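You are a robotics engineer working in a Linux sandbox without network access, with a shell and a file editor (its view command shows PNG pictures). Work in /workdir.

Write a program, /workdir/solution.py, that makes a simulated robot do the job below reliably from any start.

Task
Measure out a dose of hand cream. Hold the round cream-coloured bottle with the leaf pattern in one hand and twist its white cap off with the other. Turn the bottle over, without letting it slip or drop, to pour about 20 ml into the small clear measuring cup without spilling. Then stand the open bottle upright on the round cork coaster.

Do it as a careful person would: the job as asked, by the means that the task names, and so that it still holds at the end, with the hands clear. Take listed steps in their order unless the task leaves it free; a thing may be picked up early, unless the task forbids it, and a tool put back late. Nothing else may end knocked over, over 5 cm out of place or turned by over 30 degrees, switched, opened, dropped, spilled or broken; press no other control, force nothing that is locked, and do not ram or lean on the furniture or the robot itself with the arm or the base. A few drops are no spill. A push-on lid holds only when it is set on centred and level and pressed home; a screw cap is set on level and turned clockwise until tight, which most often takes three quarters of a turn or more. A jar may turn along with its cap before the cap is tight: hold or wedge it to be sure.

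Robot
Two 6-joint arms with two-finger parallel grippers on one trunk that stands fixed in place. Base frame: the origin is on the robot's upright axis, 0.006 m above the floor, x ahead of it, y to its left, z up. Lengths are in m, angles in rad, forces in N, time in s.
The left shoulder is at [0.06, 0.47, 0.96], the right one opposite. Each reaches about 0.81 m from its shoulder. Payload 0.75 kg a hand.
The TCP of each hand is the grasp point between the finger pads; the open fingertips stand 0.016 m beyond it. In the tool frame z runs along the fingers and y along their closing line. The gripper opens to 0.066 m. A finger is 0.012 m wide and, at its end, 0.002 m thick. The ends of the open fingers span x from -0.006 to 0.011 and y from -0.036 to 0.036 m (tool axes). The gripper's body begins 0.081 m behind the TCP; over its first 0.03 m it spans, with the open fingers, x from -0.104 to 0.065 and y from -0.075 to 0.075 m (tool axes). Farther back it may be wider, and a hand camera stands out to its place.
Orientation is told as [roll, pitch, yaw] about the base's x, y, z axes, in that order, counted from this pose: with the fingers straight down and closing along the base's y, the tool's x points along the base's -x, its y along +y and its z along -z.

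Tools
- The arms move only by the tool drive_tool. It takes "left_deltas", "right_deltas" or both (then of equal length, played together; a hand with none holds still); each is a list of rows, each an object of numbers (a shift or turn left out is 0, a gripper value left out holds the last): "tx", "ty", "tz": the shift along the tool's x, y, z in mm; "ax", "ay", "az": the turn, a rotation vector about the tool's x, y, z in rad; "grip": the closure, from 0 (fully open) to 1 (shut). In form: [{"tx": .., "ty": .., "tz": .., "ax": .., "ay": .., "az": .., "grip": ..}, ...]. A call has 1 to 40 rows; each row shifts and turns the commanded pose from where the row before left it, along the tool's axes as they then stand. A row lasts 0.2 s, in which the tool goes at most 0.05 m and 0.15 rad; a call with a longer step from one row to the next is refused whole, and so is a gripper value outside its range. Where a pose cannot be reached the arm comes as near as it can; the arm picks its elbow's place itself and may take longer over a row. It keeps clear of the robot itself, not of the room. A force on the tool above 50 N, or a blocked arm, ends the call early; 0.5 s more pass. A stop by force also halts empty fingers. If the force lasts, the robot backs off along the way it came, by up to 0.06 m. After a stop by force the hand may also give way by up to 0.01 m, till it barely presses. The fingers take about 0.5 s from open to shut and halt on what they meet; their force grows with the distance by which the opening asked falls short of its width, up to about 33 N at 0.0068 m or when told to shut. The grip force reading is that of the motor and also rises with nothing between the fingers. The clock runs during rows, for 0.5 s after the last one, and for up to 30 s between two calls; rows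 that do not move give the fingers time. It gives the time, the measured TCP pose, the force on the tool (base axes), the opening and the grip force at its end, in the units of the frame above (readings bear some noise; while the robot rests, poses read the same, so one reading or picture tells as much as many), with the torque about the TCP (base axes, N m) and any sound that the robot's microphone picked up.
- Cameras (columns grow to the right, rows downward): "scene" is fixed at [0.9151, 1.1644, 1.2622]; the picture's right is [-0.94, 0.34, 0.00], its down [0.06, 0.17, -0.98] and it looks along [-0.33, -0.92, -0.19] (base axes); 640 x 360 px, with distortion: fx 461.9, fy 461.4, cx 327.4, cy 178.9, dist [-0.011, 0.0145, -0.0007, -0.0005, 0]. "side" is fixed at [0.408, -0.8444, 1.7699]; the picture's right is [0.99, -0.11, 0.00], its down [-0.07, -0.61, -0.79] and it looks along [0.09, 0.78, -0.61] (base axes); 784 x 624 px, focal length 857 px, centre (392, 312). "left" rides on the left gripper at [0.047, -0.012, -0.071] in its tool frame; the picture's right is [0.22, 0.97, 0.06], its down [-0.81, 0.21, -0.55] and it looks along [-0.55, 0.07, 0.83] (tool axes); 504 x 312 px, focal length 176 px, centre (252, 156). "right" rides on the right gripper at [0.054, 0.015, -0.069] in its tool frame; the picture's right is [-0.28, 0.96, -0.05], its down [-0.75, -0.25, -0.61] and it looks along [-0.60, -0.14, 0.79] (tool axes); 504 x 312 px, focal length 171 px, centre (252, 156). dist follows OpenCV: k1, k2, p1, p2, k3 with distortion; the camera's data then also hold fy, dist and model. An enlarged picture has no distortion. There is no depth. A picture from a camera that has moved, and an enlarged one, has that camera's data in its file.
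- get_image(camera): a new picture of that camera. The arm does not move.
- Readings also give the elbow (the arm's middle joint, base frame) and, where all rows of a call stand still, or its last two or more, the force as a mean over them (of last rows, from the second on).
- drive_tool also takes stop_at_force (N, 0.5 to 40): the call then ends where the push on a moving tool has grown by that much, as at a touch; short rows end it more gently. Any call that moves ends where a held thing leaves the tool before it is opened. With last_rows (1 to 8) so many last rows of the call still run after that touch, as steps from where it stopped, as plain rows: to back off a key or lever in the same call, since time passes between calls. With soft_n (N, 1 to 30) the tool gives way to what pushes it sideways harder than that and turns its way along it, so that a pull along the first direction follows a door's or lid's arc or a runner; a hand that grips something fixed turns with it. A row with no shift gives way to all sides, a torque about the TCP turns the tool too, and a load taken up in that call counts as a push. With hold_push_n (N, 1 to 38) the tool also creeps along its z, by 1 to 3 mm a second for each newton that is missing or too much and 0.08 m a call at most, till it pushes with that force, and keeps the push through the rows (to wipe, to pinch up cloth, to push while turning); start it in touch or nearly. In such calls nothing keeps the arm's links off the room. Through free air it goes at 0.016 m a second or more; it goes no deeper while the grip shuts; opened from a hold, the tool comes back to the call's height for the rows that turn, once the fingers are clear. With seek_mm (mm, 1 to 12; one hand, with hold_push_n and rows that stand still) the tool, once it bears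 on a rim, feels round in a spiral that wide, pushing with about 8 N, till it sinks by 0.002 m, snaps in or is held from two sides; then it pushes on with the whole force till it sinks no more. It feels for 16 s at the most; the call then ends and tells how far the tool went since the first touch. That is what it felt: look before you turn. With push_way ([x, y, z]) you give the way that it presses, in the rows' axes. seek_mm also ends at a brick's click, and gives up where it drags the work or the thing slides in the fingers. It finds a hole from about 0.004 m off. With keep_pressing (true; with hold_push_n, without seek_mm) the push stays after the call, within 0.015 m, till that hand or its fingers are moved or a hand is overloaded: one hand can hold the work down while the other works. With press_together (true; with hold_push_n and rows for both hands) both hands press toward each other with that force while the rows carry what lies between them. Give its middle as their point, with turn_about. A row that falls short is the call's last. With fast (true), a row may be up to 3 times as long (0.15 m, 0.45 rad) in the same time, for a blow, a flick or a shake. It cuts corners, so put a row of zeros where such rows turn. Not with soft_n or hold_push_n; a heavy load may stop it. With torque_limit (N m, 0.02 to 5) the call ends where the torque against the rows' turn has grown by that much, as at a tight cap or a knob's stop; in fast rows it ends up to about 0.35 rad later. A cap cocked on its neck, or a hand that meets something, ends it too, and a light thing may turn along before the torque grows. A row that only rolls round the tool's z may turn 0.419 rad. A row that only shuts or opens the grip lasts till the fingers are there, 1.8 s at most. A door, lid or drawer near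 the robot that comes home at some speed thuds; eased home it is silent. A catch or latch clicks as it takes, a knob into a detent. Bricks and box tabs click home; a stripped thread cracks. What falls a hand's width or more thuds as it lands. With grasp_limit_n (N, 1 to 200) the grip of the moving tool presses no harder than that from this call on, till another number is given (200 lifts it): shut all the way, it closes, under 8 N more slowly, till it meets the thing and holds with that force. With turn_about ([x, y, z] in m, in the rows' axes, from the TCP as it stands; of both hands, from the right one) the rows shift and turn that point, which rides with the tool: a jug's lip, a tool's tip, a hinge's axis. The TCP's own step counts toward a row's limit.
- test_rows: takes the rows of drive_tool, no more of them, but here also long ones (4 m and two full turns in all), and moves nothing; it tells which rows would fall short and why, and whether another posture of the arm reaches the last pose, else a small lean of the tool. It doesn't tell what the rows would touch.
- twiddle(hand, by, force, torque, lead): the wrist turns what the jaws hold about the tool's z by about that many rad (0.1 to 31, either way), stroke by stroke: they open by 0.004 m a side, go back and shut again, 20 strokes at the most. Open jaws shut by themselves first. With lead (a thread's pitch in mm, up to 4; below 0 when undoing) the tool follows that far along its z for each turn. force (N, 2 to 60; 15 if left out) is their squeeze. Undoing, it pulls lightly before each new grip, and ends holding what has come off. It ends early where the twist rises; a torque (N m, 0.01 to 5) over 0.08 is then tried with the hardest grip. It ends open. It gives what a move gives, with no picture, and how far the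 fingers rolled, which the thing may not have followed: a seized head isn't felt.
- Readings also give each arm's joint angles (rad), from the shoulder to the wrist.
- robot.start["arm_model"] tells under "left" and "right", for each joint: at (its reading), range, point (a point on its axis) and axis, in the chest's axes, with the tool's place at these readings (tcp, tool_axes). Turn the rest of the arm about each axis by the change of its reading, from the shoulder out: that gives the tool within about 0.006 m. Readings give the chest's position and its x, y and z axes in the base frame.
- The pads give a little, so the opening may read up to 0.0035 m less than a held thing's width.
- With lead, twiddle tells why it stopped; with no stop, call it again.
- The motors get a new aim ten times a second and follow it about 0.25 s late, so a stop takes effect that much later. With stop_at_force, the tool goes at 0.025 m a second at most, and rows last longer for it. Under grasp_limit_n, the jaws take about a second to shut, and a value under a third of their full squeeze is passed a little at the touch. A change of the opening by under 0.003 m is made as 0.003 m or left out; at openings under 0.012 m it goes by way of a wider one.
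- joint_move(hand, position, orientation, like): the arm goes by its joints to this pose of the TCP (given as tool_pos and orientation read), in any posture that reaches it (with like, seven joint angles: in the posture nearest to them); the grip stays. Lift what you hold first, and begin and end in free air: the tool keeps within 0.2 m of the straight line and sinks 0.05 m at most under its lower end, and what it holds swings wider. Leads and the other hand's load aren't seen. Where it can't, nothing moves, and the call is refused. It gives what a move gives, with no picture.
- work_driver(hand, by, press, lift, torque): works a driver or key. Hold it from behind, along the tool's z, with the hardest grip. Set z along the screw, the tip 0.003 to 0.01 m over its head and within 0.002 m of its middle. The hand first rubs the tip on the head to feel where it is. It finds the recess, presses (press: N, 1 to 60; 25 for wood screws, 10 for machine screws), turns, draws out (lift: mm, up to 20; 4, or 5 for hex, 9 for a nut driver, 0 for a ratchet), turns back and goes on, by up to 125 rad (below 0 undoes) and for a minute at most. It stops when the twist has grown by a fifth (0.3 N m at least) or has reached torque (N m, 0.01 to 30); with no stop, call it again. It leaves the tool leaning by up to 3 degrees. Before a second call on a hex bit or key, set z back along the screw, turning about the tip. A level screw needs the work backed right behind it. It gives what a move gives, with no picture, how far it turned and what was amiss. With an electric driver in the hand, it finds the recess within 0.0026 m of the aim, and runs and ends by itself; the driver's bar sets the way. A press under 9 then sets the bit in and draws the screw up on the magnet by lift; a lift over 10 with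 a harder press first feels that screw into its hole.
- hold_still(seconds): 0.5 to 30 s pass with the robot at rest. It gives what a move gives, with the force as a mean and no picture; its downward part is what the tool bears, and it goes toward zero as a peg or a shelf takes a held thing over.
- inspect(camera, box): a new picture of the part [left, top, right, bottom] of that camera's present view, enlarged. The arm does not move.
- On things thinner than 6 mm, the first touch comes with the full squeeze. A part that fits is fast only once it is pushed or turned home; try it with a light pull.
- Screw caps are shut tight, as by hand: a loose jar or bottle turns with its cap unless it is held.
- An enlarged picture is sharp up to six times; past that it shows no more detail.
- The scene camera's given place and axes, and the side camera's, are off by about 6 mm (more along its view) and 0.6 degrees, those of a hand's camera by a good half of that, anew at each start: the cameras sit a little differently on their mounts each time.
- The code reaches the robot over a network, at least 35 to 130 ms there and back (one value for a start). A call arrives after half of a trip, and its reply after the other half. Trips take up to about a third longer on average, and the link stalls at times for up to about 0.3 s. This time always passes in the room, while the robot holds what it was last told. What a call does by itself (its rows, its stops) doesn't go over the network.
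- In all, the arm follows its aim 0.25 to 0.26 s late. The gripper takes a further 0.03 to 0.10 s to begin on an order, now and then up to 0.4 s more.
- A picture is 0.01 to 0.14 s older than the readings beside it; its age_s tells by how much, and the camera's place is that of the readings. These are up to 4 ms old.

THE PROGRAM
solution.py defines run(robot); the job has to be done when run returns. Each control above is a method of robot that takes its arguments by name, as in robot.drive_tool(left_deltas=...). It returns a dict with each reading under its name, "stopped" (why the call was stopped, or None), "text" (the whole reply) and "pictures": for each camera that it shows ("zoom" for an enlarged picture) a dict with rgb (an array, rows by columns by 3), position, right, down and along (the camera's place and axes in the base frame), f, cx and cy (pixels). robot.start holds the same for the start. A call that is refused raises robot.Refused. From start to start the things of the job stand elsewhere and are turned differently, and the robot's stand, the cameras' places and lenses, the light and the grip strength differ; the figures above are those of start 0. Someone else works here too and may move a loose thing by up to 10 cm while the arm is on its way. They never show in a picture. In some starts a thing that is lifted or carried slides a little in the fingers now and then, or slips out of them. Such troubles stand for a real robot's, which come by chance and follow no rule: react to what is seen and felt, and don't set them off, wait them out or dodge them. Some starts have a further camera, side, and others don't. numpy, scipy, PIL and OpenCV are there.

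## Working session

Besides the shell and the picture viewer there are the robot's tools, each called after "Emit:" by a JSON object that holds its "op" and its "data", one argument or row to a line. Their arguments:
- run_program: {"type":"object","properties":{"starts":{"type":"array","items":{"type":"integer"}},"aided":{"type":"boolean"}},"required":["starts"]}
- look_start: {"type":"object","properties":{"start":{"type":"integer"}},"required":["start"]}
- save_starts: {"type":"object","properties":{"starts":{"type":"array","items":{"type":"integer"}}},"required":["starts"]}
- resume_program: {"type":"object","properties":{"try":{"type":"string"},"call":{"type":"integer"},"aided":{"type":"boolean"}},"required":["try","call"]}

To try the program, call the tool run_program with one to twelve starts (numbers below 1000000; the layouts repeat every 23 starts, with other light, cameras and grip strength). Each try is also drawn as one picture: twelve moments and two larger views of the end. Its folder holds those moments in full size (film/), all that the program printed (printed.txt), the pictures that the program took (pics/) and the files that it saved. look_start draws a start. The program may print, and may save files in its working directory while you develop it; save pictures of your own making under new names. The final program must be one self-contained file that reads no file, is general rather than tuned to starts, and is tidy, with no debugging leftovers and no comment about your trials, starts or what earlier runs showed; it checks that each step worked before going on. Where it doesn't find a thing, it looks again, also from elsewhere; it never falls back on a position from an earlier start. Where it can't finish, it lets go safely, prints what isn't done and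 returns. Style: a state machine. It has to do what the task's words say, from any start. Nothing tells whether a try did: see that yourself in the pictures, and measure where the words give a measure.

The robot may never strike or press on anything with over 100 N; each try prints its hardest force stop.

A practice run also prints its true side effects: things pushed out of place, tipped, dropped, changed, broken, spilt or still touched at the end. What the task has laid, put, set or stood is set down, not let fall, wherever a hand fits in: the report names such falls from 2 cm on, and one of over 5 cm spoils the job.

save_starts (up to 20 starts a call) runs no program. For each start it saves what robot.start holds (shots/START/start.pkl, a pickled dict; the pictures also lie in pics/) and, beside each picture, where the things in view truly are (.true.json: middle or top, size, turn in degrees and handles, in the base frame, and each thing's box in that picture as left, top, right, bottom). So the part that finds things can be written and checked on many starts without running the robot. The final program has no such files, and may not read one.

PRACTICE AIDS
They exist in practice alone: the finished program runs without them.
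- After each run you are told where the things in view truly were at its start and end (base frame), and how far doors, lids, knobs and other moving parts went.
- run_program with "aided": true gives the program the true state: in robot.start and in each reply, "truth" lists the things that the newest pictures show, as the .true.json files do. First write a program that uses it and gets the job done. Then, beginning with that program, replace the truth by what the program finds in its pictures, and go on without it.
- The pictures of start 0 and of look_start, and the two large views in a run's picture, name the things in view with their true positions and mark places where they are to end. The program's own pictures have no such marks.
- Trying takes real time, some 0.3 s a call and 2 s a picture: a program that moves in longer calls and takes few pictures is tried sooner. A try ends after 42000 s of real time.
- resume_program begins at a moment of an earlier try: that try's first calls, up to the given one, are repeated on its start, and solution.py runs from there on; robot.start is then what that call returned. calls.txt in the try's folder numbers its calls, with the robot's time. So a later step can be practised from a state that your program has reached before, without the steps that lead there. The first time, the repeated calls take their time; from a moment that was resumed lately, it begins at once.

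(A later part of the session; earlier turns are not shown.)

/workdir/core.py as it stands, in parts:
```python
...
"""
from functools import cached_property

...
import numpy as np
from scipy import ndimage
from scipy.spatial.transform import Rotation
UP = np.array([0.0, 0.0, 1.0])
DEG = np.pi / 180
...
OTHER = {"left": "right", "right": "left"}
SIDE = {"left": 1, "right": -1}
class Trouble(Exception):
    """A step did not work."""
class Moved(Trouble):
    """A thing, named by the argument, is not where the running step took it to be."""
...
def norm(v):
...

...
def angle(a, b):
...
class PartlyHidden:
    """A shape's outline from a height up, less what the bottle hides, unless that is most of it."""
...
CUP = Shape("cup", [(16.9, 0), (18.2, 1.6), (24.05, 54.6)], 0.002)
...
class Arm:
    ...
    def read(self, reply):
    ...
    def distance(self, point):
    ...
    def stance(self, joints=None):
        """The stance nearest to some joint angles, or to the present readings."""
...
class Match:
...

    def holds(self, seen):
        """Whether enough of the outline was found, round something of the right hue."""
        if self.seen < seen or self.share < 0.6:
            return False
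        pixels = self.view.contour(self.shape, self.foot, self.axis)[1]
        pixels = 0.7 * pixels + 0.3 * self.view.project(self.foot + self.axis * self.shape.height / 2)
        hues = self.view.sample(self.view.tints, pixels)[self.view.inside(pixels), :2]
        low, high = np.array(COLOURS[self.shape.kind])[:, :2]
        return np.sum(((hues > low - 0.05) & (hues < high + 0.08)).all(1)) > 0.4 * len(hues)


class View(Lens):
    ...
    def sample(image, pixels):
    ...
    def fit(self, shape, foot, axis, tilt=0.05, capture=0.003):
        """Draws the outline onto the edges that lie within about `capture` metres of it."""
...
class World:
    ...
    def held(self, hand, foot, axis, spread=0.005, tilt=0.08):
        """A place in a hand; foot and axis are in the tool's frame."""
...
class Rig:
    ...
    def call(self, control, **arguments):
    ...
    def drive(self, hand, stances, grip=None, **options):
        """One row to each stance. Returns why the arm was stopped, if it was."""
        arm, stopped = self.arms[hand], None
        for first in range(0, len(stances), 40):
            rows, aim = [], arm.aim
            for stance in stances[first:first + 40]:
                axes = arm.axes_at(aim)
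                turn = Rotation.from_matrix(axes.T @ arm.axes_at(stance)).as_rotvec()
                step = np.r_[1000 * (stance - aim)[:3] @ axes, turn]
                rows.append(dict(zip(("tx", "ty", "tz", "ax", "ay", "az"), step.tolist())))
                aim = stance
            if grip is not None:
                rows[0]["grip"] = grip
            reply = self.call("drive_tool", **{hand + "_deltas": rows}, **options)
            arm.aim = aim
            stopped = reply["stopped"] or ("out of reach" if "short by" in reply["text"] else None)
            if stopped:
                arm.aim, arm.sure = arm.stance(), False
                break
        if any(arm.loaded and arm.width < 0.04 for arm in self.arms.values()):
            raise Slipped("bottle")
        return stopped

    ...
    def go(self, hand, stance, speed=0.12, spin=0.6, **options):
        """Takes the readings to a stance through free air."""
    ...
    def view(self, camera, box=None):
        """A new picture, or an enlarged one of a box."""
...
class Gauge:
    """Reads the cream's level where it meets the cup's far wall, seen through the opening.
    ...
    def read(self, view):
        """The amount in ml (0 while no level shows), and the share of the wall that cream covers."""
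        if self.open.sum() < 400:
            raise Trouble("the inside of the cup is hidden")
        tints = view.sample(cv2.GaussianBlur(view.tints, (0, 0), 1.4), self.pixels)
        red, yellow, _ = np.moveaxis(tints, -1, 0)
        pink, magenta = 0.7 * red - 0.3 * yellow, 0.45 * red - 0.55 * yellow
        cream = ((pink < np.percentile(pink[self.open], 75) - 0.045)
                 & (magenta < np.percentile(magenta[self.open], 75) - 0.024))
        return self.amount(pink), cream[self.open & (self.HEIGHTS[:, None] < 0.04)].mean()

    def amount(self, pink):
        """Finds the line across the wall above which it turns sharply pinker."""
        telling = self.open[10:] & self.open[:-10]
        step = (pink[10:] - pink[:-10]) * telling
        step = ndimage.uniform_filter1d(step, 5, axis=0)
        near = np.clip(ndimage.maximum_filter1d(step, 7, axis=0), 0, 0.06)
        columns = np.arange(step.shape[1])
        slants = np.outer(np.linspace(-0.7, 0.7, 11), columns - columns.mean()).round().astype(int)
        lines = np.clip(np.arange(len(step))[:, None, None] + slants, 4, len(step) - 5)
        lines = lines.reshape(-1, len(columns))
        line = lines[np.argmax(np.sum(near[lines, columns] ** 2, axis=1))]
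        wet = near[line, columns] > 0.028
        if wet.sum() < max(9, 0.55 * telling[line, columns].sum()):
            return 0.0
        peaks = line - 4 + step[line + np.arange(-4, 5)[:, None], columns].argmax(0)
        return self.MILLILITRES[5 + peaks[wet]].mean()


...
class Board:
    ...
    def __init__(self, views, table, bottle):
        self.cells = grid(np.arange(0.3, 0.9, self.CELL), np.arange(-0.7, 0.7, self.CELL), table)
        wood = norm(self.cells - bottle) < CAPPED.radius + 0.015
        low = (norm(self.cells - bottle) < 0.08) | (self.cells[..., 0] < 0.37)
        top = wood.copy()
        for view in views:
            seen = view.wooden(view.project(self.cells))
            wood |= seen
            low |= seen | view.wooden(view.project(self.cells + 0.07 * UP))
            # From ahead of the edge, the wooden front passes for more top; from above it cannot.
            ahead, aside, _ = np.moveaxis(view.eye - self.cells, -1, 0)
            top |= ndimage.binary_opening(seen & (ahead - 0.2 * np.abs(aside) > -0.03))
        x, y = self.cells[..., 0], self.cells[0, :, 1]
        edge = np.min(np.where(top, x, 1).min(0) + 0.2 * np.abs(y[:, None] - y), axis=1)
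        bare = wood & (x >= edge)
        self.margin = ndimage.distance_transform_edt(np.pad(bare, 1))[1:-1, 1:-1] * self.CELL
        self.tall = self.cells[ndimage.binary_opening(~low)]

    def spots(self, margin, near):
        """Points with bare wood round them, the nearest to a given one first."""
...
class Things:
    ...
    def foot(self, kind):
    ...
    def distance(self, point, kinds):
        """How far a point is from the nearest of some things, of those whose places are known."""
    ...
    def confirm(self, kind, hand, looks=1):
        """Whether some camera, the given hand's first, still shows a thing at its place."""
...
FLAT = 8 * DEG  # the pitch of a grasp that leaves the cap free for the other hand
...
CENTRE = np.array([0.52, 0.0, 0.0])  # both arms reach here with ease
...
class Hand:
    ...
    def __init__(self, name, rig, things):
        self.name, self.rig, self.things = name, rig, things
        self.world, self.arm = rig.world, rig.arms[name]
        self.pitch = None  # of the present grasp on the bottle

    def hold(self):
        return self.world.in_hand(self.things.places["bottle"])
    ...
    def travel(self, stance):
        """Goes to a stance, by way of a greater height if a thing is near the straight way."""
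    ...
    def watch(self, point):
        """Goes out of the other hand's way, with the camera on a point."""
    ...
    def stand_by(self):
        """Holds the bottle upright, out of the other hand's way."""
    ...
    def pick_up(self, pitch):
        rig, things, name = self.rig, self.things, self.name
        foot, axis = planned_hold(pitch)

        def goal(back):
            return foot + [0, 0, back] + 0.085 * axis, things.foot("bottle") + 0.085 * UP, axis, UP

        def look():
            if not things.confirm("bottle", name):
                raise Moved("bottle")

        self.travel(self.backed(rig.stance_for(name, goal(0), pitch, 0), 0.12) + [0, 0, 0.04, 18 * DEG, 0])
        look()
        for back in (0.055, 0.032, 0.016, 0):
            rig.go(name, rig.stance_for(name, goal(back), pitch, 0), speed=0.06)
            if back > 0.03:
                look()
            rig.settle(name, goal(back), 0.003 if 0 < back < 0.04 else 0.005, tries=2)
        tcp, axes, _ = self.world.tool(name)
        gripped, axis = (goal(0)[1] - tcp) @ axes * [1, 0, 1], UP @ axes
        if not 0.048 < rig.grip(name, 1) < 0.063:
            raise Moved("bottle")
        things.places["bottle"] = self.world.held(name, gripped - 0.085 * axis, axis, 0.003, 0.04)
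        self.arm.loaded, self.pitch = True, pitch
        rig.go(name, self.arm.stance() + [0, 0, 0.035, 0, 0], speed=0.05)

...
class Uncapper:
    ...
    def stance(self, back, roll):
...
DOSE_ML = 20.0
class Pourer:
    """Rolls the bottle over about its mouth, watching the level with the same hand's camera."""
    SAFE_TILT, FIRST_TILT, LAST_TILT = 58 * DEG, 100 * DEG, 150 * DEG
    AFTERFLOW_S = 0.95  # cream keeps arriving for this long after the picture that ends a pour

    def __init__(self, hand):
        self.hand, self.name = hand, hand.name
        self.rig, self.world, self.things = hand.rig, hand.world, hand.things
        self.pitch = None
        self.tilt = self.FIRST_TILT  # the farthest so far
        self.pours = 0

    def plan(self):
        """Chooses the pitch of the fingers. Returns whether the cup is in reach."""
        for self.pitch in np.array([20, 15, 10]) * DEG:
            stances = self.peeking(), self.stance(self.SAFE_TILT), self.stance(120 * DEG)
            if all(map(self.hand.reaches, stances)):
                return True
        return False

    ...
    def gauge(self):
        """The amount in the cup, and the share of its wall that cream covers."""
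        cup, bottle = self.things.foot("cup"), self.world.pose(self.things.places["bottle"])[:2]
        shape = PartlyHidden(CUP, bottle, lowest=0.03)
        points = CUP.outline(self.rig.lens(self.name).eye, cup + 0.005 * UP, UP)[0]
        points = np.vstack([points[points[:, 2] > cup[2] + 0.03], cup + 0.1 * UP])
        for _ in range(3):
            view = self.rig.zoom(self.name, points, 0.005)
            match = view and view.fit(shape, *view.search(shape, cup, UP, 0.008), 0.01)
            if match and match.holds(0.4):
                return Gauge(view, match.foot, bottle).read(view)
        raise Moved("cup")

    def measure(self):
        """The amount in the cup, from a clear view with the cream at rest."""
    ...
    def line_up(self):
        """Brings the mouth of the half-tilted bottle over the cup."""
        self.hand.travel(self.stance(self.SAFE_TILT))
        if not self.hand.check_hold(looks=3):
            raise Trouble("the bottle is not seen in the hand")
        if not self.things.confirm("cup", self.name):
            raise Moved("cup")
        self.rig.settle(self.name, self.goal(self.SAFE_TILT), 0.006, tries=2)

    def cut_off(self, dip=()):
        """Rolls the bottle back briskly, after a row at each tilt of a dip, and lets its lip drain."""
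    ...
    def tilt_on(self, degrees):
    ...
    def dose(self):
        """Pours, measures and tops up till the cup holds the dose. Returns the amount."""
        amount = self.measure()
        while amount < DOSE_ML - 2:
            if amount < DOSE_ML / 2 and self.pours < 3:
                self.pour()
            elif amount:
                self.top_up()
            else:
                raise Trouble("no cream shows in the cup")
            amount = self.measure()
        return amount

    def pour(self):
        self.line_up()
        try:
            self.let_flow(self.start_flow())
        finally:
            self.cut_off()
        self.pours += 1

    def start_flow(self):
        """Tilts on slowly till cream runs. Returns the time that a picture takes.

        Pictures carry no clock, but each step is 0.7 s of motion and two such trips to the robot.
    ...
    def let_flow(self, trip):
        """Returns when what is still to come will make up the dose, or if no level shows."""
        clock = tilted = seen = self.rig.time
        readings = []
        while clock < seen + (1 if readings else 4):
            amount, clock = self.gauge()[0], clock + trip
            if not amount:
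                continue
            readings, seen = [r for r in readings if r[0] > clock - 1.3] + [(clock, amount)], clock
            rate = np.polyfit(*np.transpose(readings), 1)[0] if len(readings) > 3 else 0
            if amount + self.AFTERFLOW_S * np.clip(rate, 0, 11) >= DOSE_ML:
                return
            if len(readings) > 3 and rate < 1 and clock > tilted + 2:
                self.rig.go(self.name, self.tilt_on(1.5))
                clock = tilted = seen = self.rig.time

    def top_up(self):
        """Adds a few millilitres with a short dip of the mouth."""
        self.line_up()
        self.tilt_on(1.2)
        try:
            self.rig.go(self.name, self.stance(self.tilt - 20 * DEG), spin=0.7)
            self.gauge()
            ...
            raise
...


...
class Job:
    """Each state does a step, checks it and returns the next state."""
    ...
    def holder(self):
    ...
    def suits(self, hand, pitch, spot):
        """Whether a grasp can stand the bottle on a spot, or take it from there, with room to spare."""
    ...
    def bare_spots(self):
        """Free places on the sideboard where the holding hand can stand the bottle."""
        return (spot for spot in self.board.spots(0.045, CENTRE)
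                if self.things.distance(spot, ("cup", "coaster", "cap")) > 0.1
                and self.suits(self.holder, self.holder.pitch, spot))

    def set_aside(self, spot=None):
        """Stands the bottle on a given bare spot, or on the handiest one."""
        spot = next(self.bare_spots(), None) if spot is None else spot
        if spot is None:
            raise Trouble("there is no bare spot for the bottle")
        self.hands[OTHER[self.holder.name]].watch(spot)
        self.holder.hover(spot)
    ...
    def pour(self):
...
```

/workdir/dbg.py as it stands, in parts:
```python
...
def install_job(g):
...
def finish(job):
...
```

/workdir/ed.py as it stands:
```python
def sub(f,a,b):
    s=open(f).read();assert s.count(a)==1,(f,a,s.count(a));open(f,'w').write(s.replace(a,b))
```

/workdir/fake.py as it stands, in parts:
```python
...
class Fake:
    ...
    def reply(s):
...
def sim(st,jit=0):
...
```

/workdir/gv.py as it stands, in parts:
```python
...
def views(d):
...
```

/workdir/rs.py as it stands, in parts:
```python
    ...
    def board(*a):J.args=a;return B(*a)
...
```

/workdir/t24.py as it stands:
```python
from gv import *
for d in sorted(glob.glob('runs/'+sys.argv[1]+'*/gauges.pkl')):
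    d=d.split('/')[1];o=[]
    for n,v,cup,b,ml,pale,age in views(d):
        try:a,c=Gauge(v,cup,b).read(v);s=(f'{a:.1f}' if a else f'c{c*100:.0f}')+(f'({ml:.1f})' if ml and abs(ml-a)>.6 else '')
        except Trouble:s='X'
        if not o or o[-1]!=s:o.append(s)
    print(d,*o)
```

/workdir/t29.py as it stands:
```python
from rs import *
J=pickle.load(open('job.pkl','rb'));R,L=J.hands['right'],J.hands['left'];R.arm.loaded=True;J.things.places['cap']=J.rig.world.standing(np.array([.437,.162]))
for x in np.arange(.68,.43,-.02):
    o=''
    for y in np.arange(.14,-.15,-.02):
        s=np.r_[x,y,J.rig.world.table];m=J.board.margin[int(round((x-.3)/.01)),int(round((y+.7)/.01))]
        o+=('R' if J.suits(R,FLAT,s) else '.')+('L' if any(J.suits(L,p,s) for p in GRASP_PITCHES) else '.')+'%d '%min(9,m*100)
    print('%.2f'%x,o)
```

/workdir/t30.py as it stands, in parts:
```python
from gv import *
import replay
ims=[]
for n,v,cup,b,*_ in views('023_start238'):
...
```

```bash
cd /workdir && python3 - <<'E'
from ed import sub
sub('src/g_scene.py','''        low = (norm(self.cells - bottle) < 0.08) | (self.cells[..., 0] < 0.37)
''','''        low = norm(self.cells - bottle) < 0.08
''')
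sub('src/g_scene.py','ndimage.binary_opening(~low)]','ndimage.binary_opening(~low & (x >= np.clip(edge, 0.37, 0.52)))]')
sub('src/k_job.py','''        return (spot for spot in self.board.spots(0.045, CENTRE)
                if self.things.distance(spot, ("cup", "coaster", "cap")) > 0.1
                and self.suits(self.holder, self.holder.pitch, spot))

    def set_aside(self, spot=None):
        """Stands the bottle on a given bare spot, or on the handiest one."""
        spot = next(self.bare_spots(), None) if spot is None else spot
        if spot is None:
            raise Trouble("there is no bare spot for the bottle")
''','''        return (spot for margin in (0.045, 0.03, 0.015) for spot in self.board.spots(margin, CENTRE)
                if self.things.distance(spot, ("cup", "coaster", "cap")) > 0.1
                and self.suits(self.holder, self.holder.pitch, spot))

    def set_aside(self, spot=None):
        """Stands the bottle on a given spot, else on a bare one, else where it was taken from."""
        spot = next(self.bare_spots(), self.holder.origin) if spot is None else spot
''')
sub('src/h_hands.py','''        self.pitch = None  # of the present grasp on the bottle
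''','''        self.pitch = None   # of the present grasp on the bottle
        self.origin = None  # where that grasp took the bottle from
''')
sub('src/h_hands.py','''        things.places["bottle"] = self.world.held(name, gripped - 0.085 * axis, axis, 0.003, 0.04)
        self.arm.loaded, self.pitch = True, pitch
''','''        self.arm.loaded, self.pitch, self.origin = True, pitch, things.foot("bottle")
        things.places["bottle"] = self.world.held(name, gripped - 0.085 * axis, axis, 0.003, 0.04)
''')
sub('src/c_view.py','''    def holds(self, seen):''','''    def holds(self, seen, share=0.6):''')
sub('src/c_view.py','self.share < 0.6:','self.share < share:')
sub('src/j_pour.py','match.holds(0.4)','match.holds(0.2, share=0.45)')
sub('src/j_pour.py','np.array([20, 15, 10])','np.array([17, 13, 10])')
sub('src/j_pour.py','''        amount = self.measure()
        while amount < DOSE_ML - 2:
            if amount < DOSE_ML / 2 and self.pours < 3:
                self.pour()
            elif amount:
                self.top_up()
            else:
                raise Trouble("no cream shows in the cup")
            amount = self.measure()
        return amount
''','''        amount = self.measure()
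        while amount < DOSE_ML - 2:
            if amount < 0.4 * DOSE_ML and self.pours < 3:
                amount = self.pour()
            elif amount:
                amount = self.top_up(amount)
            else:
                raise Trouble("no cream shows in the cup")
        return amount
''')
sub('src/j_pour.py','''    def pour(self):
        self.line_up()
        try:
            self.let_flow(self.start_flow())
        finally:
            self.cut_off()
        self.pours += 1
''','''    def pour(self):
        """Pours the dose in one stream. Returns the amount in the cup."""
        self.line_up()
        try:
            self.let_flow(self.start_flow())
        finally:
            self.cut_off()
            self.tilt = max(self.tilt - 3 * DEG, self.FIRST_TILT)
        self.pours += 1
        return self.measure()
''')
sub('src/j_pour.py','# the farthest so far','# kept just short of where cream runs freely')
s=open('src/j_pour.py').read()
s=s[:s.index('    def top_up(self):')]+'''    def top_up(self, amount):
        """Dips the mouth for a moment, and suits the next dip to what came. Returns the new amount."""
        self.line_up()
        try:
            self.rig.go(self.name, self.stance(self.tilt - 20 * DEG), spin=0.7)
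        except Trouble:
            self.cut_off()
            raise
        self.cut_off(self.tilt - np.array([14, 7, 0, 0, 0, 0, 0]) * DEG)
        added = self.measure() - amount
        wanted = min(DOSE_ML - amount - added, 4)
        self.tilt_on(np.clip(0.4 * (wanted - added), -2, 1.2))
        return amount + added
'''
open('src/j_pour.py','w').write(s)
sub('src/e_rig.py','''            stopped = reply["stopped"] or ("out of reach" if "short by" in reply["text"] else None)
''','''            shortfall = max(map(float, re.findall(r"short by ([\\d.]+) m", reply["text"])), default=-1)
            stopped = reply["stopped"] or ("out of reach" if shortfall > 0.008 else None)
            arm.sure &= shortfall < 0
''')
sub('src/a_geometry.py','from functools','import re\nfrom functools')
E
cat src/[a-k]_*.py > core.py; python3 rs.py 023_start234 && python3 t29.py | sed -n '4,9p'
cat > dev_cal.py <<'E'
import sys; sys.path.insert(0,'/workdir')
import core,dbg,os
from core import *
dbg.install_job(vars(core))
START=int(os.getcwd().split('start')[-1])
CAL={240:20,233:20,7:34};DOSE=True
def dump(job):
    rig,h=job.rig,job.holder
    if DOSE:core.DOSE_ML=CAL[START];pour(job)
    else:job.hands[OTHER[h.name]].watch(CENTRE)
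    h.stand_by();s=np.r_[.29,.17*SIDE[h.name],rig.world.table+.2,FLAT,0];h.travel(s);s[4]=-SIDE[h.name]*165*DEG;rig.go(h.name,s)
    for k in range(3):rig.call('hold_still',seconds=12);rig.view('scene')
    s[4]=0;rig.go(h.name,s)
if START in CAL:pour=Job.pour;Job.pour=dump
def run(robot):
    job=Job(robot)
    try: job.run()
    finally: dbg.finish(job);print(' '*3000)
E
cp dev_cal.py solution.py
```

```text
{'bottle': array([ 0.592, -0.041,  0.881]), 'cup': array([ 0.605, -0.164,  0.881]), 'coaster': array([0.667, 0.179, 0.881])}
0.62 .L2 .L4 .L5 .L7 .L9 .L8 .L7 RL7 R.7 ..7 ..7 ..7 ..5 ..3 ..1 
0.60 .L4 .L5 .L7 .L8 .L7 .L6 RL5 RL5 RL5 R.5 ..5 ..5 ..5 ..3 ..1 
0.58 .L5 .L7 .L8 .L8 .L6 RL5 RL3 RL3 RL3 RL3 R.3 R.3 ..4 ..4 ..2 
0.56 .L7 .L8 .L9 .L7 RL5 RL3 RL2 RL1 RL1 RL2 RL1 R.1 R.2 ..4 ..3 
0.54 .L9 .L9 .L9 RL7 RL5 RL3 RL1 RL0 RL0 RL0 RL0 RL0 R.1 R.3 R.5 
0.52 .L9 .L9 RL9 RL7 RL5 RL3 RL2 RL1 RL1 RL0 RL0 RL0 RL1 R.3 R.5 
```

Emit:
{"op": "run_program", "data": {
  "starts": [240,233,7,234,245,247,251,252],
  "aided": true
}}

```text
start 240: the program ran to its end; ended at 254 s after 308 calls; force stops 0; side effects: none; picture: runs/026_start240/film.png
truly, at the start (base frame, m): hand cream bottle middle [0.613, -0.099, 0.955], turned 132.0 degrees; measuring cup middle [0.58, -0.368, 0.898], turned -69.0 degrees; cork coaster middle [0.521, 0.116, 0.873], turned 141.0 degrees; rechargeable lantern middle [0.523, 0.533, 0.986], turned -131.0 degrees; lantern switch middle [0.486, 0.565, 0.906], turned to -7.0 degrees (shut -7.0, open 7.0); lid middle [0.613, -0.099, 1.034], turned 132.0 degrees
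truly, at the end (base frame, m): hand cream bottle middle [0.527, 0.002, 0.955], turned 143.0 degrees; measuring cup middle [0.58, -0.368, 0.898], turned -69.0 degrees; cork coaster middle [0.521, 0.116, 0.873], turned 141.0 degrees; lid middle [0.465, 0.216, 0.879], turned -22.0 degrees
truly, parts that move: lantern switch turns from -7 (shut) to 7 (open) degrees: -7 at the start, -7 to -7 on the way, -7 at the end; second sideboard drawer slides from 0 (shut) to 288 (open) mm: 0 at the start, 0 to 0 on the way, 0 at the end; third sideboard drawer slides from 0 (shut) to 288 (open) mm: 0 at the start, 0 to 0 on the way, 0 at the end; first sideboard drawer slides from 0 (shut) to 288 (open) mm: 0 at the start, 0 to 0 on the way, 0 at the end; radio volume knob turns from 0 (shut) to 270 (open) degrees: 0 at the start, 0 to 0 on the way, 0 at the end; radio tuning knob turns from 0 (shut) to 270 (open) degrees: 0 at the start, 0 to 0 on the way, 0 at the end

start 233: the program ran to its end; ended at 196 s after 168 calls; force stops 0; side effects: spilled 118 ml or g; cream pump is still touched; something was spilt; picture: runs/026_start233/film.png
truly, at the start (base frame, m): hand cream bottle middle [0.527, 0.127, 0.97], turned 58.0 degrees; measuring cup middle [0.628, -0.15, 0.913], turned -161.0 degrees; cork coaster middle [0.742, 0.139, 0.888], turned -1.0 degrees; lid middle [0.527, 0.127, 1.049], turned 58.0 degrees; radio volume knob middle [0.658, -0.605, 0.941], turned to 0.0 degrees (shut 0.0, open 270.0); table lamp middle [0.55, -0.789, 1.096], turned -96.0 degrees
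truly, at the end (base frame, m): hand cream bottle middle [0.29, -0.164, 1.086], turned 60.0 degrees; measuring cup middle [0.628, -0.15, 0.913], turned -161.0 degrees; cork coaster middle [0.742, 0.139, 0.888], turned -1.0 degrees; lid middle [0.43, 0.167, 0.894], turned -122.0 degrees; third sideboard drawer middle [0.494, -0.334, 0.748], slid to 0.0 (shut 0.0, open 0.288)
truly, parts that move: radio volume knob turns from 0 (shut) to 270 (open) degrees: 0 at the start, 0 to 0 on the way, 0 at the end; second sideboard drawer slides from 0 (shut) to 288 (open) mm: 0 at the start, 0 to 0 on the way, 0 at the end; third sideboard drawer slides from 0 (shut) to 288 (open) mm: 0 at the start, 0 to 0 on the way, 0 at the end; first sideboard drawer slides from 0 (shut) to 288 (open) mm: 0 at the start, 0 to 0 on the way, 0 at the end

start 7: the program ran to its end; ended at 205 s after 268 calls; force stops 0; side effects: spilled 91 ml or g; cream pump is still touched; something was spilt; picture: runs/026_start7/film.png
truly, at the start (base frame, m): hand cream bottle middle [0.434, -0.044, 0.96], turned 22.0 degrees; measuring cup middle [0.741, -0.199, 0.903], turned 148.0 degrees; cork coaster middle [0.545, 0.021, 0.878], turned 15.0 degrees; lid middle [0.434, -0.044, 1.039], turned 22.0 degrees
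truly, at the end (base frame, m): hand cream bottle middle [0.296, -0.177, 1.072], turned 25.0 degrees; measuring cup middle [0.741, -0.199, 0.903], turned 148.0 degrees; cork coaster middle [0.545, 0.021, 0.878], turned 15.0 degrees; lid middle [0.435, 0.159, 0.884], turned -156.0 degrees
truly, parts that move: second sideboard drawer slides from 0 (shut) to 288 (open) mm: 0 at the start, 0 to 0 on the way, 0 at the end; third sideboard drawer slides from 0 (shut) to 288 (open) mm: 0 at the start, 0 to 0 on the way, 0 at the end; lantern switch turns from -7 (shut) to 7 (open) degrees: -7 at the start, -7 to -7 on the way, -7 at the end; first sideboard drawer slides from 0 (shut) to 288 (open) mm: 0 at the start, 0 to 0 on the way, 0 at the end; radio volume knob turns from 0 (shut) to 270 (open) degrees: 0 at the start, 0 to 0 on the way, 0 at the end; radio tuning knob turns from 0 (shut) to 270 (open) degrees: 0 at the start, 0 to 0 on the way, 0 at the end

start 234: the program ran to its end; ended at 206 s after 216 calls; force stops 0; side effects: none; picture: runs/026_start234/film.png
truly, at the start (base frame, m): hand cream bottle middle [0.589, -0.041, 0.963], turned -74.0 degrees; measuring cup middle [0.602, -0.164, 0.907], turned -97.0 degrees; cork coaster middle [0.665, 0.179, 0.881], turned 38.0 degrees; lid middle [0.589, -0.041, 1.042], turned -74.0 degrees
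truly, at the end (base frame, m): hand cream bottle middle [0.667, 0.177, 0.968], turned -42.0 degrees; measuring cup middle [0.602, -0.164, 0.907], turned -97.0 degrees; cork coaster middle [0.667, 0.178, 0.881], turned 38.0 degrees; rechargeable lantern middle [0.478, 0.581, 0.994], turned -127.0 degrees; lid middle [0.436, 0.161, 0.887], turned 118.0 degrees
truly, parts that move: second sideboard drawer slides from 0 (shut) to 288 (open) mm: 0 at the start, 0 to 0 on the way, 0 at the end; third sideboard drawer slides from 0 (shut) to 288 (open) mm: 0 at the start, 0 to 0 on the way, 0 at the end; first sideboard drawer slides from 0 (shut) to 288 (open) mm: 0 at the start, 0 to 0 on the way, 0 at the end

start 245: the program ran to its end; ended at 176 s after 184 calls; force stops 0; side effects: none; picture: runs/026_start245/film.png
truly, at the start (base frame, m): hand cream bottle middle [0.48, -0.175, 0.955], turned -162.0 degrees; measuring cup middle [0.649, -0.356, 0.899], turned -24.0 degrees; cork coaster middle [0.604, 0.064, 0.873], turned -104.0 degrees; lid middle [0.48, -0.175, 1.034], turned -162.0 degrees; lantern switch middle [0.554, 0.568, 0.906], turned to -7.0 degrees (shut -7.0, open 7.0); rechargeable lantern middle [0.601, 0.552, 0.986], turned -108.0 degrees
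truly, at the end (base frame, m): hand cream bottle middle [0.604, 0.069, 0.96], turned -151.0 degrees; measuring cup middle [0.649, -0.356, 0.899], turned -24.0 degrees; cork coaster middle [0.604, 0.064, 0.873], turned -104.0 degrees; lid middle [0.464, 0.157, 0.879], turned 38.0 degrees
truly, parts that move: lantern switch turns from -7 (shut) to 7 (open) degrees: -7 at the start, -7 to -7 on the way, -7 at the end; third sideboard drawer slides from 0 (shut) to 288 (open) mm: 0 at the start, 0 to 0 on the way, 0 at the end; second sideboard drawer slides from 0 (shut) to 288 (open) mm: 0 at the start, 0 to 0 on the way, 0 at the end; first sideboard drawer slides from 0 (shut) to 288 (open) mm: 0 at the start, 0 to 0 on the way, 0 at the end; radio volume knob turns from 0 (shut) to 270 (open) degrees: 0 at the start, 0 to 0 on the way, 0 at the end; radio tuning knob turns from 0 (shut) to 270 (open) degrees: 0 at the start, 0 to 0 on the way, 0 at the end

start 247: the program ran to its end; ended at 200 s after 198 calls; force stops 0; side effects: none; picture: runs/026_start247/film.png
truly, at the start (base frame, m): hand cream bottle middle [0.602, -0.06, 0.965], turned 95.0 degrees; measuring cup middle [0.485, -0.261, 0.909], turned -2.0 degrees; cork coaster middle [0.704, 0.121, 0.884], turned -83.0 degrees; lid middle [0.602, -0.06, 1.045], turned 95.0 degrees
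truly, at the end (base frame, m): hand cream bottle middle [0.704, 0.121, 0.97], turned 121.0 degrees; measuring cup middle [0.485, -0.261, 0.909], turned -2.0 degrees; cork coaster middle [0.705, 0.12, 0.884], turned -83.0 degrees; lid middle [0.483, 0.154, 0.889], turned -70.0 degrees
truly, parts that move: second sideboard drawer slides from 0 (shut) to 288 (open) mm: 0 at the start, 0 to 0 on the way, 0 at the end; third sideboard drawer slides from 0 (shut) to 288 (open) mm: 0 at the start, 0 to 0 on the way, 0 at the end; first sideboard drawer slides from 0 (shut) to 288 (open) mm: 0 at the start, 0 to 0 on the way, 0 at the end; radio volume knob turns from 0 (shut) to 270 (open) degrees: 0 at the start, 0 to 0 on the way, 0 at the end

start 251: the program ran to its end; ended at 225 s after 208 calls; force stops 0; side effects: none; picture: runs/026_start251/film.png
truly, at the start (base frame, m): hand cream bottle middle [0.567, 0.003, 0.962], turned -165.0 degrees; measuring cup middle [0.723, -0.168, 0.906], turned -67.0 degrees; cork coaster middle [0.715, 0.163, 0.881], turned 154.0 degrees; lid middle [0.567, 0.003, 1.042], turned -165.0 degrees
truly, at the end (base frame, m): hand cream bottle middle [0.717, 0.162, 0.967], turned -146.0 degrees; measuring cup middle [0.723, -0.168, 0.906], turned -67.0 degrees; cork coaster middle [0.716, 0.163, 0.881], turned 154.0 degrees; rechargeable lantern middle [0.433, 0.626, 0.993], turned -137.0 degrees; lid middle [0.439, 0.158, 0.886], turned 20.0 degrees
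truly, parts that move: second sideboard drawer slides from 0 (shut) to 288 (open) mm: 0 at the start, 0 to 0 on the way, 0 at the end; third sideboard drawer slides from 0 (shut) to 288 (open) mm: 0 at the start, 0 to 0 on the way, 0 at the end; first sideboard drawer slides from 0 (shut) to 288 (open) mm: 0 at the start, 0 to 0 on the way, 0 at the end; radio volume knob turns from 0 (shut) to 270 (open) degrees: 0 at the start, 0 to 0 on the way, 0 at the end; radio tuning knob turns from 0 (shut) to 270 (open) degrees: 0 at the start, 0 to 0 on the way, 0 at the end

start 252: the program ran to its end; ended at 199 s after 251 calls; force stops 0; side effects: none; picture: runs/026_start252/film.png
truly, at the start (base frame, m): hand cream bottle middle [0.531, -0.057, 0.954], turned 22.0 degrees; measuring cup middle [0.661, -0.096, 0.898], turned 87.0 degrees; cork coaster middle [0.558, 0.061, 0.872], turned 86.0 degrees; lid middle [0.531, -0.057, 1.033], turned 22.0 degrees
truly, at the end (base frame, m): hand cream bottle middle [0.56, 0.065, 0.959], turned 28.0 degrees; measuring cup middle [0.661, -0.096, 0.898], turned 87.0 degrees; cork coaster middle [0.558, 0.061, 0.872], turned 86.0 degrees; rechargeable lantern middle [0.474, 0.461, 0.985], turned -140.0 degrees; lid middle [0.452, 0.156, 0.878], turned -148.0 degrees
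truly, parts that move: lantern switch turns from -7 (shut) to 7 (open) degrees: -7 at the start, -7 to -7 on the way, -7 at the end; second sideboard drawer slides from 0 (shut) to 288 (open) mm: 0 at the start, 0 to 0 on the way, 0 at the end; third sideboard drawer slides from 0 (shut) to 288 (open) mm: 0 at the start, 0 to 0 on the way, 0 at the end; first sideboard drawer slides from 0 (shut) to 288 (open) mm: 0 at the start, 0 to 0 on the way, 0 at the end
```

```bash
cd /workdir; python3 gl.py 024; cat bad.sh
```

```text
# spots that failed or surprised
for r in "$@"; do echo $r; awk '/spot/ && /share/ {n++; if($8<0.5||$6<0.6||$10>4) print substr($0,1,100)} END{print n" spots"}' runs/$r/printed.txt; done
```

```bash
cd /workdir && python3 gl.py 026 | awk '!s[$0]++' | cut -c1-420; grep -n -m12 -A3 "^dump\|^[a-z_]*: " runs/026_start240/printed.txt | cut -c1-200 | head -8
```

```text
## 026_start233  |48° 22.2:c02 |111° 36.3:c16 36.8:7.0 37.3:10.6 37.8:13.2 38.2:15.7 |47° 41.8:21.8
   The cup holds 21.8 ml.
## 026_start234  |50° 26.0:c01 |116° 48.5:c13 49.0:c21 49.5:c19 50.1:7.7 50.7:11.3 51.2:13.5 51.3:14.6 |50° 55.0:19.8
   The cup holds 19.8 ml.
## 026_start240  |54° 27.6:c00 |101° 32.1:10.3 32.6:10.3 33.1:10.3 33.7:10.3 34.2:10.3 |55° 39.6:c00 |102° 45.5:8.6 46.0:8.6 46.5:8.8 47.0:8.7 47.5:8.6 |55° 53.3:c00 |102° 59.4:8.3 59.9:8.3 60.4:8.3 60.9:8.3 61.4:8.5 |55° 67.4:c00
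   dump: Trouble('no cream shows in the cup') 76.6:c00
   dump: Trouble('no cream shows in the cup') 85.9:c00
   dump: Trouble('no cream shows in the cup') 95.1:c00
   dump: Trouble('no cream shows in the cup') 4.2:c00
   dump: Trouble('no cream shows in the cup') 13.3:c00
   dump: Trouble('no cream shows in the cup') 22.3:c00
   dump: Trouble('no cream shows in the cup') 31.3:c00
   dump: Trouble('no cream shows in the cup')
   Not done: pouring the dose, standing the bottle on the coaster.
## 026_start245  |55° 31.7:c00 |110° 46.4:c15 47.0:c20 47.5:6.0 48.0:8.5 48.6:11.8 49.2:14.4 49.7:16.3 50.2:17.2 50.3:18.0 |54° 54.2:22.9
   The cup holds 22.9 ml.
## 026_start247  |52° 26.0:c01 |110° 39.7:c02 40.6:c19 41.2:c17 41.7:8.3 42.2:10.9 42.7:13.5 43.1:15.4 |52° 46.6:20.4
   The cup holds 20.4 ml.
## 026_start251  |51° 36.2:c01 |114° 61.0:c25 61.6:c04 62.2:6.7 62.7:9.4 63.3:12.6 63.8:14.3 64.2:16.0 |51° 68.0:21.4
   The cup holds 21.4 ml.
## 026_start252  |49° 17.8:c00 |116° 36.8:c09 37.3:c07 37.8:c13 38.3:6.1 38.8:7.9 39.4:10.7 39.7:12.5 |47° 43.4:17.3 52.5:17.4 61.9:16.7 71.5:17.9 81.1:19.4
   The cup holds 19.4 ml.
## 026_start7  |52° 21.0:c00 |110° 34.0:c09 34.6:c10 35.2:c15 35.7:c05 36.2:c10 36.7:8.2 37.2:10.4 37.7:12.2 38.2:14.1 38.7:15.9 39.2:17.3 39.7:18.7 40.2:20.0 40.7:21.0 41.2:22.4 41.7:23.4 42.2:24.7 42.7:26.2 43.2:27.5 43.7:28.3 44.2:29.4 44.7:30.6 45.2:31.2 45.6:32.2 |50° 49.2:36.8
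   The cup holds 36.8 ml.
196:dump: Trouble('no cream shows in the cup')
197-=== recover call 232 t=167.1 wall 1915 bottle [ 0.551 -0.332  1.037] true-est [ 4.  6. -2.] tilt 54/55 | cup [ 0.574 -0.37   0.901] true-est [ 6.  2. -3.] tilt 0/0 | coaster [0.515 0.116 0.876] tr
198-   [235] spot left cup share 0.12 seen 0.12 surprise 4.5 doubt 0.8 moved [ 0.6  8.1 -7.7]
199-   spot right cup out of view
--
205:dump: Trouble('no cream shows in the cup')
206-=== recover call 241 t=176.3 wall 2076 bottle [ 0.554 -0.333  1.033] true-est [ 4.  6. -2.] tilt 54/55 | cup [ 0.574 -0.37   0.901] true-est [ 6.  2. -3.] tilt 0/0 | coaster [0.515 0.116 0.876] tr
207-   [244] spot left cup share 0.08 seen 0.08 surprise 0.4 doubt 0.8 moved [-0.4  0.1 -0.4]
```

```bash
cd /workdir && python3 gv.py 3 026_start240:0,1,40 026_start252:-4,-3,-1
```

```text
(no output)
```

View /workdir/v/a.png

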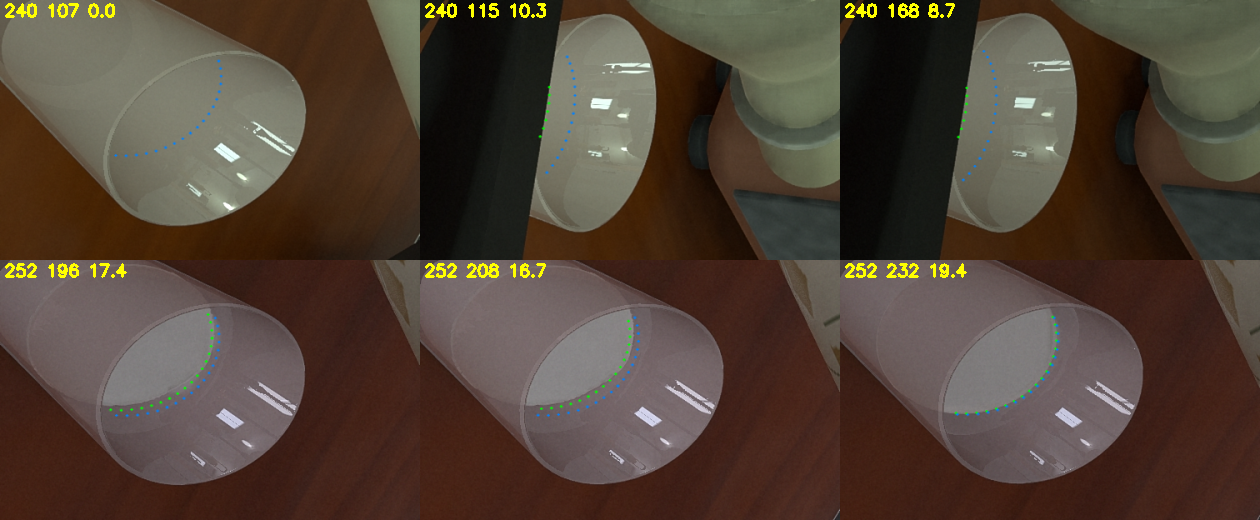

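```bash
cd /workdir && python3 - <<'E'
from ed import sub
sub('src/f_gauge.py','''        red, yellow, _ = np.moveaxis(tints, -1, 0)
''','''        red, yellow, light = np.moveaxis(tints, -1, 0)
        finger = self.open & (light < np.percentile(light[self.open], 70) - 0.8)
        shown = self.open & ~ndimage.maximum_filter(finger, (13, 3))
''')
sub('src/f_gauge.py','''np.percentile(pink[self.open], 75)''','np.percentile(pink[shown], 75)')
sub('src/f_gauge.py','''np.percentile(magenta[self.open], 75)''','np.percentile(magenta[shown], 75)')
sub('src/f_gauge.py','self.amount(pink), cream[self.open & (self.HEIGHTS[:, None] < 0.04)].mean()','self.amount(pink, shown), np.sum(cream & shown & (self.HEIGHTS[:, None] < 0.04)) / shown.sum()')
sub('src/f_gauge.py','def amount(self, pink):','def amount(self, pink, shown):')
sub('src/f_gauge.py','self.open[10:] & self.open[:-10]','shown[10:] & shown[:-10]')
sub('src/f_gauge.py','''        return self.amount(pink, shown), np.sum(cream & shown & (self.HEIGHTS[:, None] < 0.04)) / shown.sum()
''','''        lower = shown & (self.HEIGHTS[:, None] < 0.04)
        return self.amount(pink, shown), np.sum(cream & lower) / max(lower.sum(), 1)
''')
sub('src/j_pour.py','''rate = np.polyfit(*np.transpose(readings), 1)[0] if len(readings) > 3 else 0''','''times, amounts = np.transpose(readings)
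            rate = stats.theilslopes(amounts, times)[0] if len(readings) > 3 else 5''')
sub('src/j_pour.py','np.clip(rate, 0, 11)','np.clip(rate, 5, 11)')
sub('src/j_pour.py','if len(readings) > 3 and rate < 1 and','if rate < 1 and')
sub('src/a_geometry.py','from scipy import ndimage','from scipy import ndimage, stats')
E
cat src/[a-k]_*.py > core.py; python3 t24.py '026_start2[45]' | cut -c1-400;  python3 t24.py '02[01]'; python3 t24.py 023 | cut -c1-220; python3 -c "
import time,numpy as np
from scipy import stats
for k in range(3):
    t=time.process_time();stats.theilslopes(np.ones(8)+k*np.random.rand(8),np.arange(8.));print(time.process_time()-t)"; grep -h "gauge" runs/026_start*/printed.txt | awk '$5>105' | sed 's/.*mouth//;s/seen.*//' | tr -d '[]' | awk '{if($1*$1+$2*$2>m)m=$1*$1+$2*$2} END{print sqrt(m)}'; bash bad.sh 026_start247 026_start251 | head -30
```

```text
026_start240 c0 c0(10.3) c0(10.5) c0(10.3) c0 c0(8.6) c0(8.7) c0(8.6) c0(8.7) c0(8.8) c0(8.7) c0(8.8) c0(8.7) c0(8.6) c0(8.8) c0(8.7) c0 c0(8.3) c0(8.4) c0(8.3) c0(8.4) c0(8.3) c0(8.5) c0(8.3) c0(8.4) c0(8.3) c0
026_start245 c0 c15 c0 c1 c15 c20 2.4 4.1 5.6 6.0 7.3 8.3 8.5 9.8 10.5 11.4 11.8 12.4 13.0 13.9 14.4 15.2 15.5 15.7 16.3 16.5 17.0 17.2 18.0 22.9
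026_start247 c1 c0 c2 c19 c5 c9 c6 c17 c26 7.0 8.3 9.6 10.0 10.9 11.4 12.4 12.5 13.5 14.1 14.8 15.4 20.4
026_start251 c1 c0 c1 c0 c25 c27 c7 c4 c13 c11 6.7 7.7 8.6 9.4 10.6 11.4 12.6 13.2 14.3 15.3 16.0 21.4
026_start252 c0 c1 c0 c9 c7 c0 c15 c4 c15 c10 c7 c5 c1 c3 c9 c4 c13 c6 c13 c8 c10 3.0 6.1 6.0 5.9 6.5 7.2 7.8 7.9 8.2 9.3 9.7 10.7 11.4 11.5 12.1 12.5 17.3 17.4 16.7 17.9 19.4
020_start2 c0 c4 c0 c4 c0 c8 1.1 3.2 4.3 9.4 10.0 10.1 9.9 12.3(12.9) 16.2 20.7 27.5 35.2(34.6)
021_start2 c0 c2 c1 c2 c0 c1 c2 c0
023_start231 c0 c4 c0 c8 c7 c16 c2 c1 c12 c1 c13 c6 c4 c16 c8 c15 2.6 c40 5.8 6.6 7.4 8.7 9.0 9.6 10.3 11.0 11.2 11.5 12.4 12.7 12.9 13.4 13.9 14.1 14.7 14.9 15.4 15.8 16.4 16.5 16.8 17.4 22.1
023_start233 c1 c0 c1 c0 c9 c7 c13 c18 c24 c8 4.1 5.2 6.3 7.6 8.7 10.6 20.9 20.8
023_start234 c0 c1 c0 c7 c3 c6 c2 1.3 3.1 4.7 6.0 6.8 8.1 8.7 9.5 10.1 11.4 19.4 19.3
023_start238 c0 c11 c18 c5 c13 11.3 11.2 c0 16.9 16.8 c0 15.2 26.2 26.1
023_start240 c0 c15 c5 c7 c9 c12 5.7 6.9 8.4 8.5 9.9 10.3 10.9 12.0 12.1 12.8 13.0 13.9 14.1 14.7 15.5 15.6 16.1 19.9 20.0
023_start244 c0 c2 c15 c10 c8 c11 c24 4.0 4.9 6.7 7.1 7.8 8.9 9.2 10.2 18.8
0.001406483000000014
0.0008587310000000015
0.0005237009999999875
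5.38516
026_start247
   [23] spot side coaster share 0.16 seen 0.16 surprise 12.7 doubt 1.3 moved [11.2  9.  12.5]
   [52] spot right bottle share 0.22 seen 0.22 surprise 1.5 doubt 1.8 moved [0.4 0.5 4.2]
   [53] spot right cup share 0.04 seen 0.02 surprise 2.1 doubt 1.8 moved [-1.7  5.9  2.1]
   [58] spot right cup share 1.00 seen 0.36 surprise 0.5 doubt 1.2 moved [ 0.9  0.2 -1.9]
   [74] spot side bottle share 0.50 seen 0.50 surprise 0.8 doubt 1.9 moved [ 0.7  0.5 -0.7]
   [110] spot right cup share 0.51 seen 0.51 surprise 2.6 doubt 0.7 moved [ 0.7 -1.5 -0. ]
   [111] spot left cup share 0.15 seen 0.15 surprise 8.0 doubt 0.8 moved [12.8  1.5 -1.9]
   [112] spot side cup share 0.53 seen 0.53 surprise 0.7 doubt 0.7 moved [ 0.5  0.1 -1.8]
   [161] spot side bottle share 0.44 seen 0.44 surprise 2.2 doubt 1.8 moved [ 3.7 -1.  -0.5]
   [174] spot left bottle share 0.96 seen 0.77 surprise 6.0 doubt 1.1 moved [ 1.5  3.3 -0.6]
   [181] spot right coaster share 0.88 seen 0.88 surprise 6.2 doubt 0.8 moved [ 9.8  9.4 -7.4]
68 spots
026_start251
   [40] spot left cup share 0.53 seen 0.53 surprise 0.3 doubt 1.0 moved [ 0.4 -0.5 -0.4]
   [49] spot right coaster share 0.90 seen 0.90 surprise 4.2 doubt 2.0 moved [ 6.7  9.  -6.3]
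   [59] spot right coaster share 0.41 seen 0.41 surprise 0.6 doubt 0.9 moved [ 0.7  2.1 -1. ]
   [109] spot side bottle share 0.53 seen 0.53 surprise 2.3 doubt 2.4 moved [ -0.2 -10.8  16.8]
   [111] spot right cup share 0.44 seen 0.44 surprise 0.7 doubt 0.7 moved [-1.4  0.8  1. ]
   [112] spot left cup share 0.35 seen 0.35 surprise 0.4 doubt 0.8 moved [-2.2  1.7  1.3]
   [189] spot right coaster share 0.29 seen 0.29 surprise 2.4 doubt 0.8 moved [-1.3  3.2  1.2]
66 spots
```

```bash
cd /workdir && cat > t32.py <<'E'
from gv import *
for d in sorted(glob.glob('runs/02[036]*/gauges.pkl')+glob.glob('runs/01[89]*/gauges.pkl')):
    d=d.split('/')[1];o=[]
    for n,v,cup,b,ml,pale,age in views(d):
        t=angle(b[1],UP)/DEG
        if t<90:continue
        sh=PartlyHidden(CUP,b,.03);m=v.fit(sh,cup,UP,.01);G=Gauge(v,cup,b);l=v.sample(v.tints,G.pixels)[...,2];f=G.open&(l<np.percentile(l[G.open],70)-.8)
        m2=v.fit(PartlyHidden(CUP,b,.042),cup,UP,.01)
        o.append((t,m.share,m.seen,m2.share,m2.seen,G.MILLILITRES[f.any(1)].max() if f.any() else 0,norm(m.foot-m2.foot)*1e3))
    if o:o=np.array(o);print(d,'first',o[0,:6].round(2),'min',o[:,1:5].min(0).round(2),'finger last %.0f'%o[-1,5],'d %.1f'%o[:,6].max())
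E
python3 t32.py
```

```text
018_start13 first [94.16  0.97  0.97  1.    1.    0.  ] min [0.95 0.95 0.93 0.93] finger last 0 d 1.5
018_start18 first [94.16  1.    1.    1.    1.    0.  ] min [0.97 0.97 0.97 0.97] finger last 0 d 0.7
018_start2 first [93.92  0.97  0.97  1.    1.    0.  ] min [0.97 0.97 0.97 0.97] finger last 0 d 0.3
018_start6 first [94.17  1.    1.    1.    1.    0.  ] min [0.97 0.97 0.96 0.96] finger last 0 d 0.6
018_start9 first [93.79  1.    1.    1.    1.    0.  ] min [1. 1. 1. 1.] finger last 0 d 0.5
019_start11 first [106.57   1.     1.     1.     1.     0.  ] min [0.89 0.89 0.86 0.86] finger last 0 d 0.1
019_start12 first [106.33   1.     1.     1.     1.     0.  ] min [1. 1. 1. 1.] finger last 0 d 0.1
019_start16 first [106.32   1.     1.     1.     1.     0.  ] min [0.4 0.4 0.5 0.5] finger last 22 d 1.7
019_start19 first [106.37   1.     1.     1.     1.     0.  ] min [0.87 0.87 0.83 0.83] finger last 0 d 0.8
019_start5 first [106.18   1.     1.     1.     1.     0.  ] min [1. 1. 1. 1.] finger last 0 d 0.3
019_start7 first [106.2   1.    1.    1.    1.    0. ] min [0.92 0.92 0.9  0.9 ] finger last 0 d 0.1
020_start2 first [105.15   1.     1.     1.     1.     0.  ] min [0.92 0.92 0.9  0.9 ] finger last 0 d 0.3
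023_start231 first [101.95   1.     1.     1.     1.     0.  ] min [0.95 0.95 0.94 0.94] finger last 0 d 0.7
023_start233 first [101.25   1.     1.     1.     1.     0.  ] min [0.92 0.92 0.9  0.9 ] finger last 0 d 0.8
023_start234 first [101.18   1.     1.     1.     1.     0.  ] min [1. 1. 1. 1.] finger last 0 d 0.2
023_start238 first [101.7    0.93   0.61   1.     0.56   0.  ] min [0.75 0.37 0.67 0.32] finger last 0 d 1.5
023_start240 first [100.58   0.96   0.96   1.     1.     0.  ] min [0.94 0.94 0.92 0.92] finger last 0 d 0.1
023_start244 first [101.93   1.     1.     1.     1.     0.  ] min [0.98 0.98 1.   1.  ] finger last 0 d 1.3
026_start233 first [100.66   1.     1.     1.     1.     0.  ] min [0.88 0.88 0.85 0.85] finger last 0 d 1.6
026_start234 first [100.72   1.     1.     1.     1.     0.  ] min [0.97 0.97 0.96 0.96] finger last 0 d 1.2
026_start240 first [100.56   0.79   0.79   1.     1.    12.67] min [0.79 0.79 1.   1.  ] finger last 0 d 0.1
026_start245 first [100.92   1.     1.     1.     1.     0.  ] min [0.89 0.89 0.86 0.86] finger last 0 d 0.2
026_start247 first [101.38   1.     1.     1.     1.     0.  ] min [0.84 0.84 0.8  0.8 ] finger last 0 d 0.1
026_start251 first [100.8    0.98   0.98   1.     1.     0.  ] min [0.92 0.92 0.89 0.89] finger last 0 d 0.9
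026_start252 first [100.72   0.86   0.58   1.     0.65   0.  ] min [0.8  0.46 0.76 0.45] finger last 0 d 0.3
026_start7 first [101.46   1.     1.     1.     1.     0.  ] min [0.9  0.9  0.88 0.88] finger last 0 d 0.1
```

```bash
cd /workdir && python3 - <<'E'
from ed import sub
sub('src/j_pour.py','''            raise Trouble("the bottle is not seen in the hand")
        if not self.things.confirm("cup", self.name):
            raise Moved("cup")
''','''            raise Trouble("the bottle is not seen in the hand")
''')
sub('src/j_pour.py','[17, 13, 10]','[19, 15, 10]')
sub('src/j_pour.py','''            self.rig.go(self.name, self.stance(self.tilt - 20 * DEG), spin=0.7)
''','''            self.rig.go(self.name, self.stance(self.FIRST_TILT - 4 * DEG), spin=0.7)
            self.gauge()
''')
sub('src/j_pour.py','''        self.cut_off(self.tilt - np.array([14, 7, 0, 0, 0, 0, 0]) * DEG)
''','''        self.cut_off([*np.linspace(self.FIRST_TILT, self.tilt, 3)] + [self.tilt] * 4)
''')
sub('src/j_pour.py','100 * DEG, 150 * DEG','100 * DEG, 145 * DEG')
sub('src/j_pour.py','self.tilt - 3 * DEG, self.FIRST','self.tilt - 2 * DEG, self.FIRST')
E
cat src/[a-k]_*.py > core.py; sed -i 's/CAL={240:20,233:20,7:34};DOSE=True/CAL={233:20,7:34};DOSE=False/' dev_cal.py; cp dev_cal.py solution.py; python3 - <<'E'
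import sys;sys.argv=['',0]
import fake;fake.sim(2);fake.sim(12)
E
```

```text
The cup holds 19.0 ml.
2 R8 cap[0.42 0.06] pour stand t160 n66 {}
The cup holds 19.0 ml.
12 L8 cap[ 0.44 -0.16] pour stand t151 n66 {}
```

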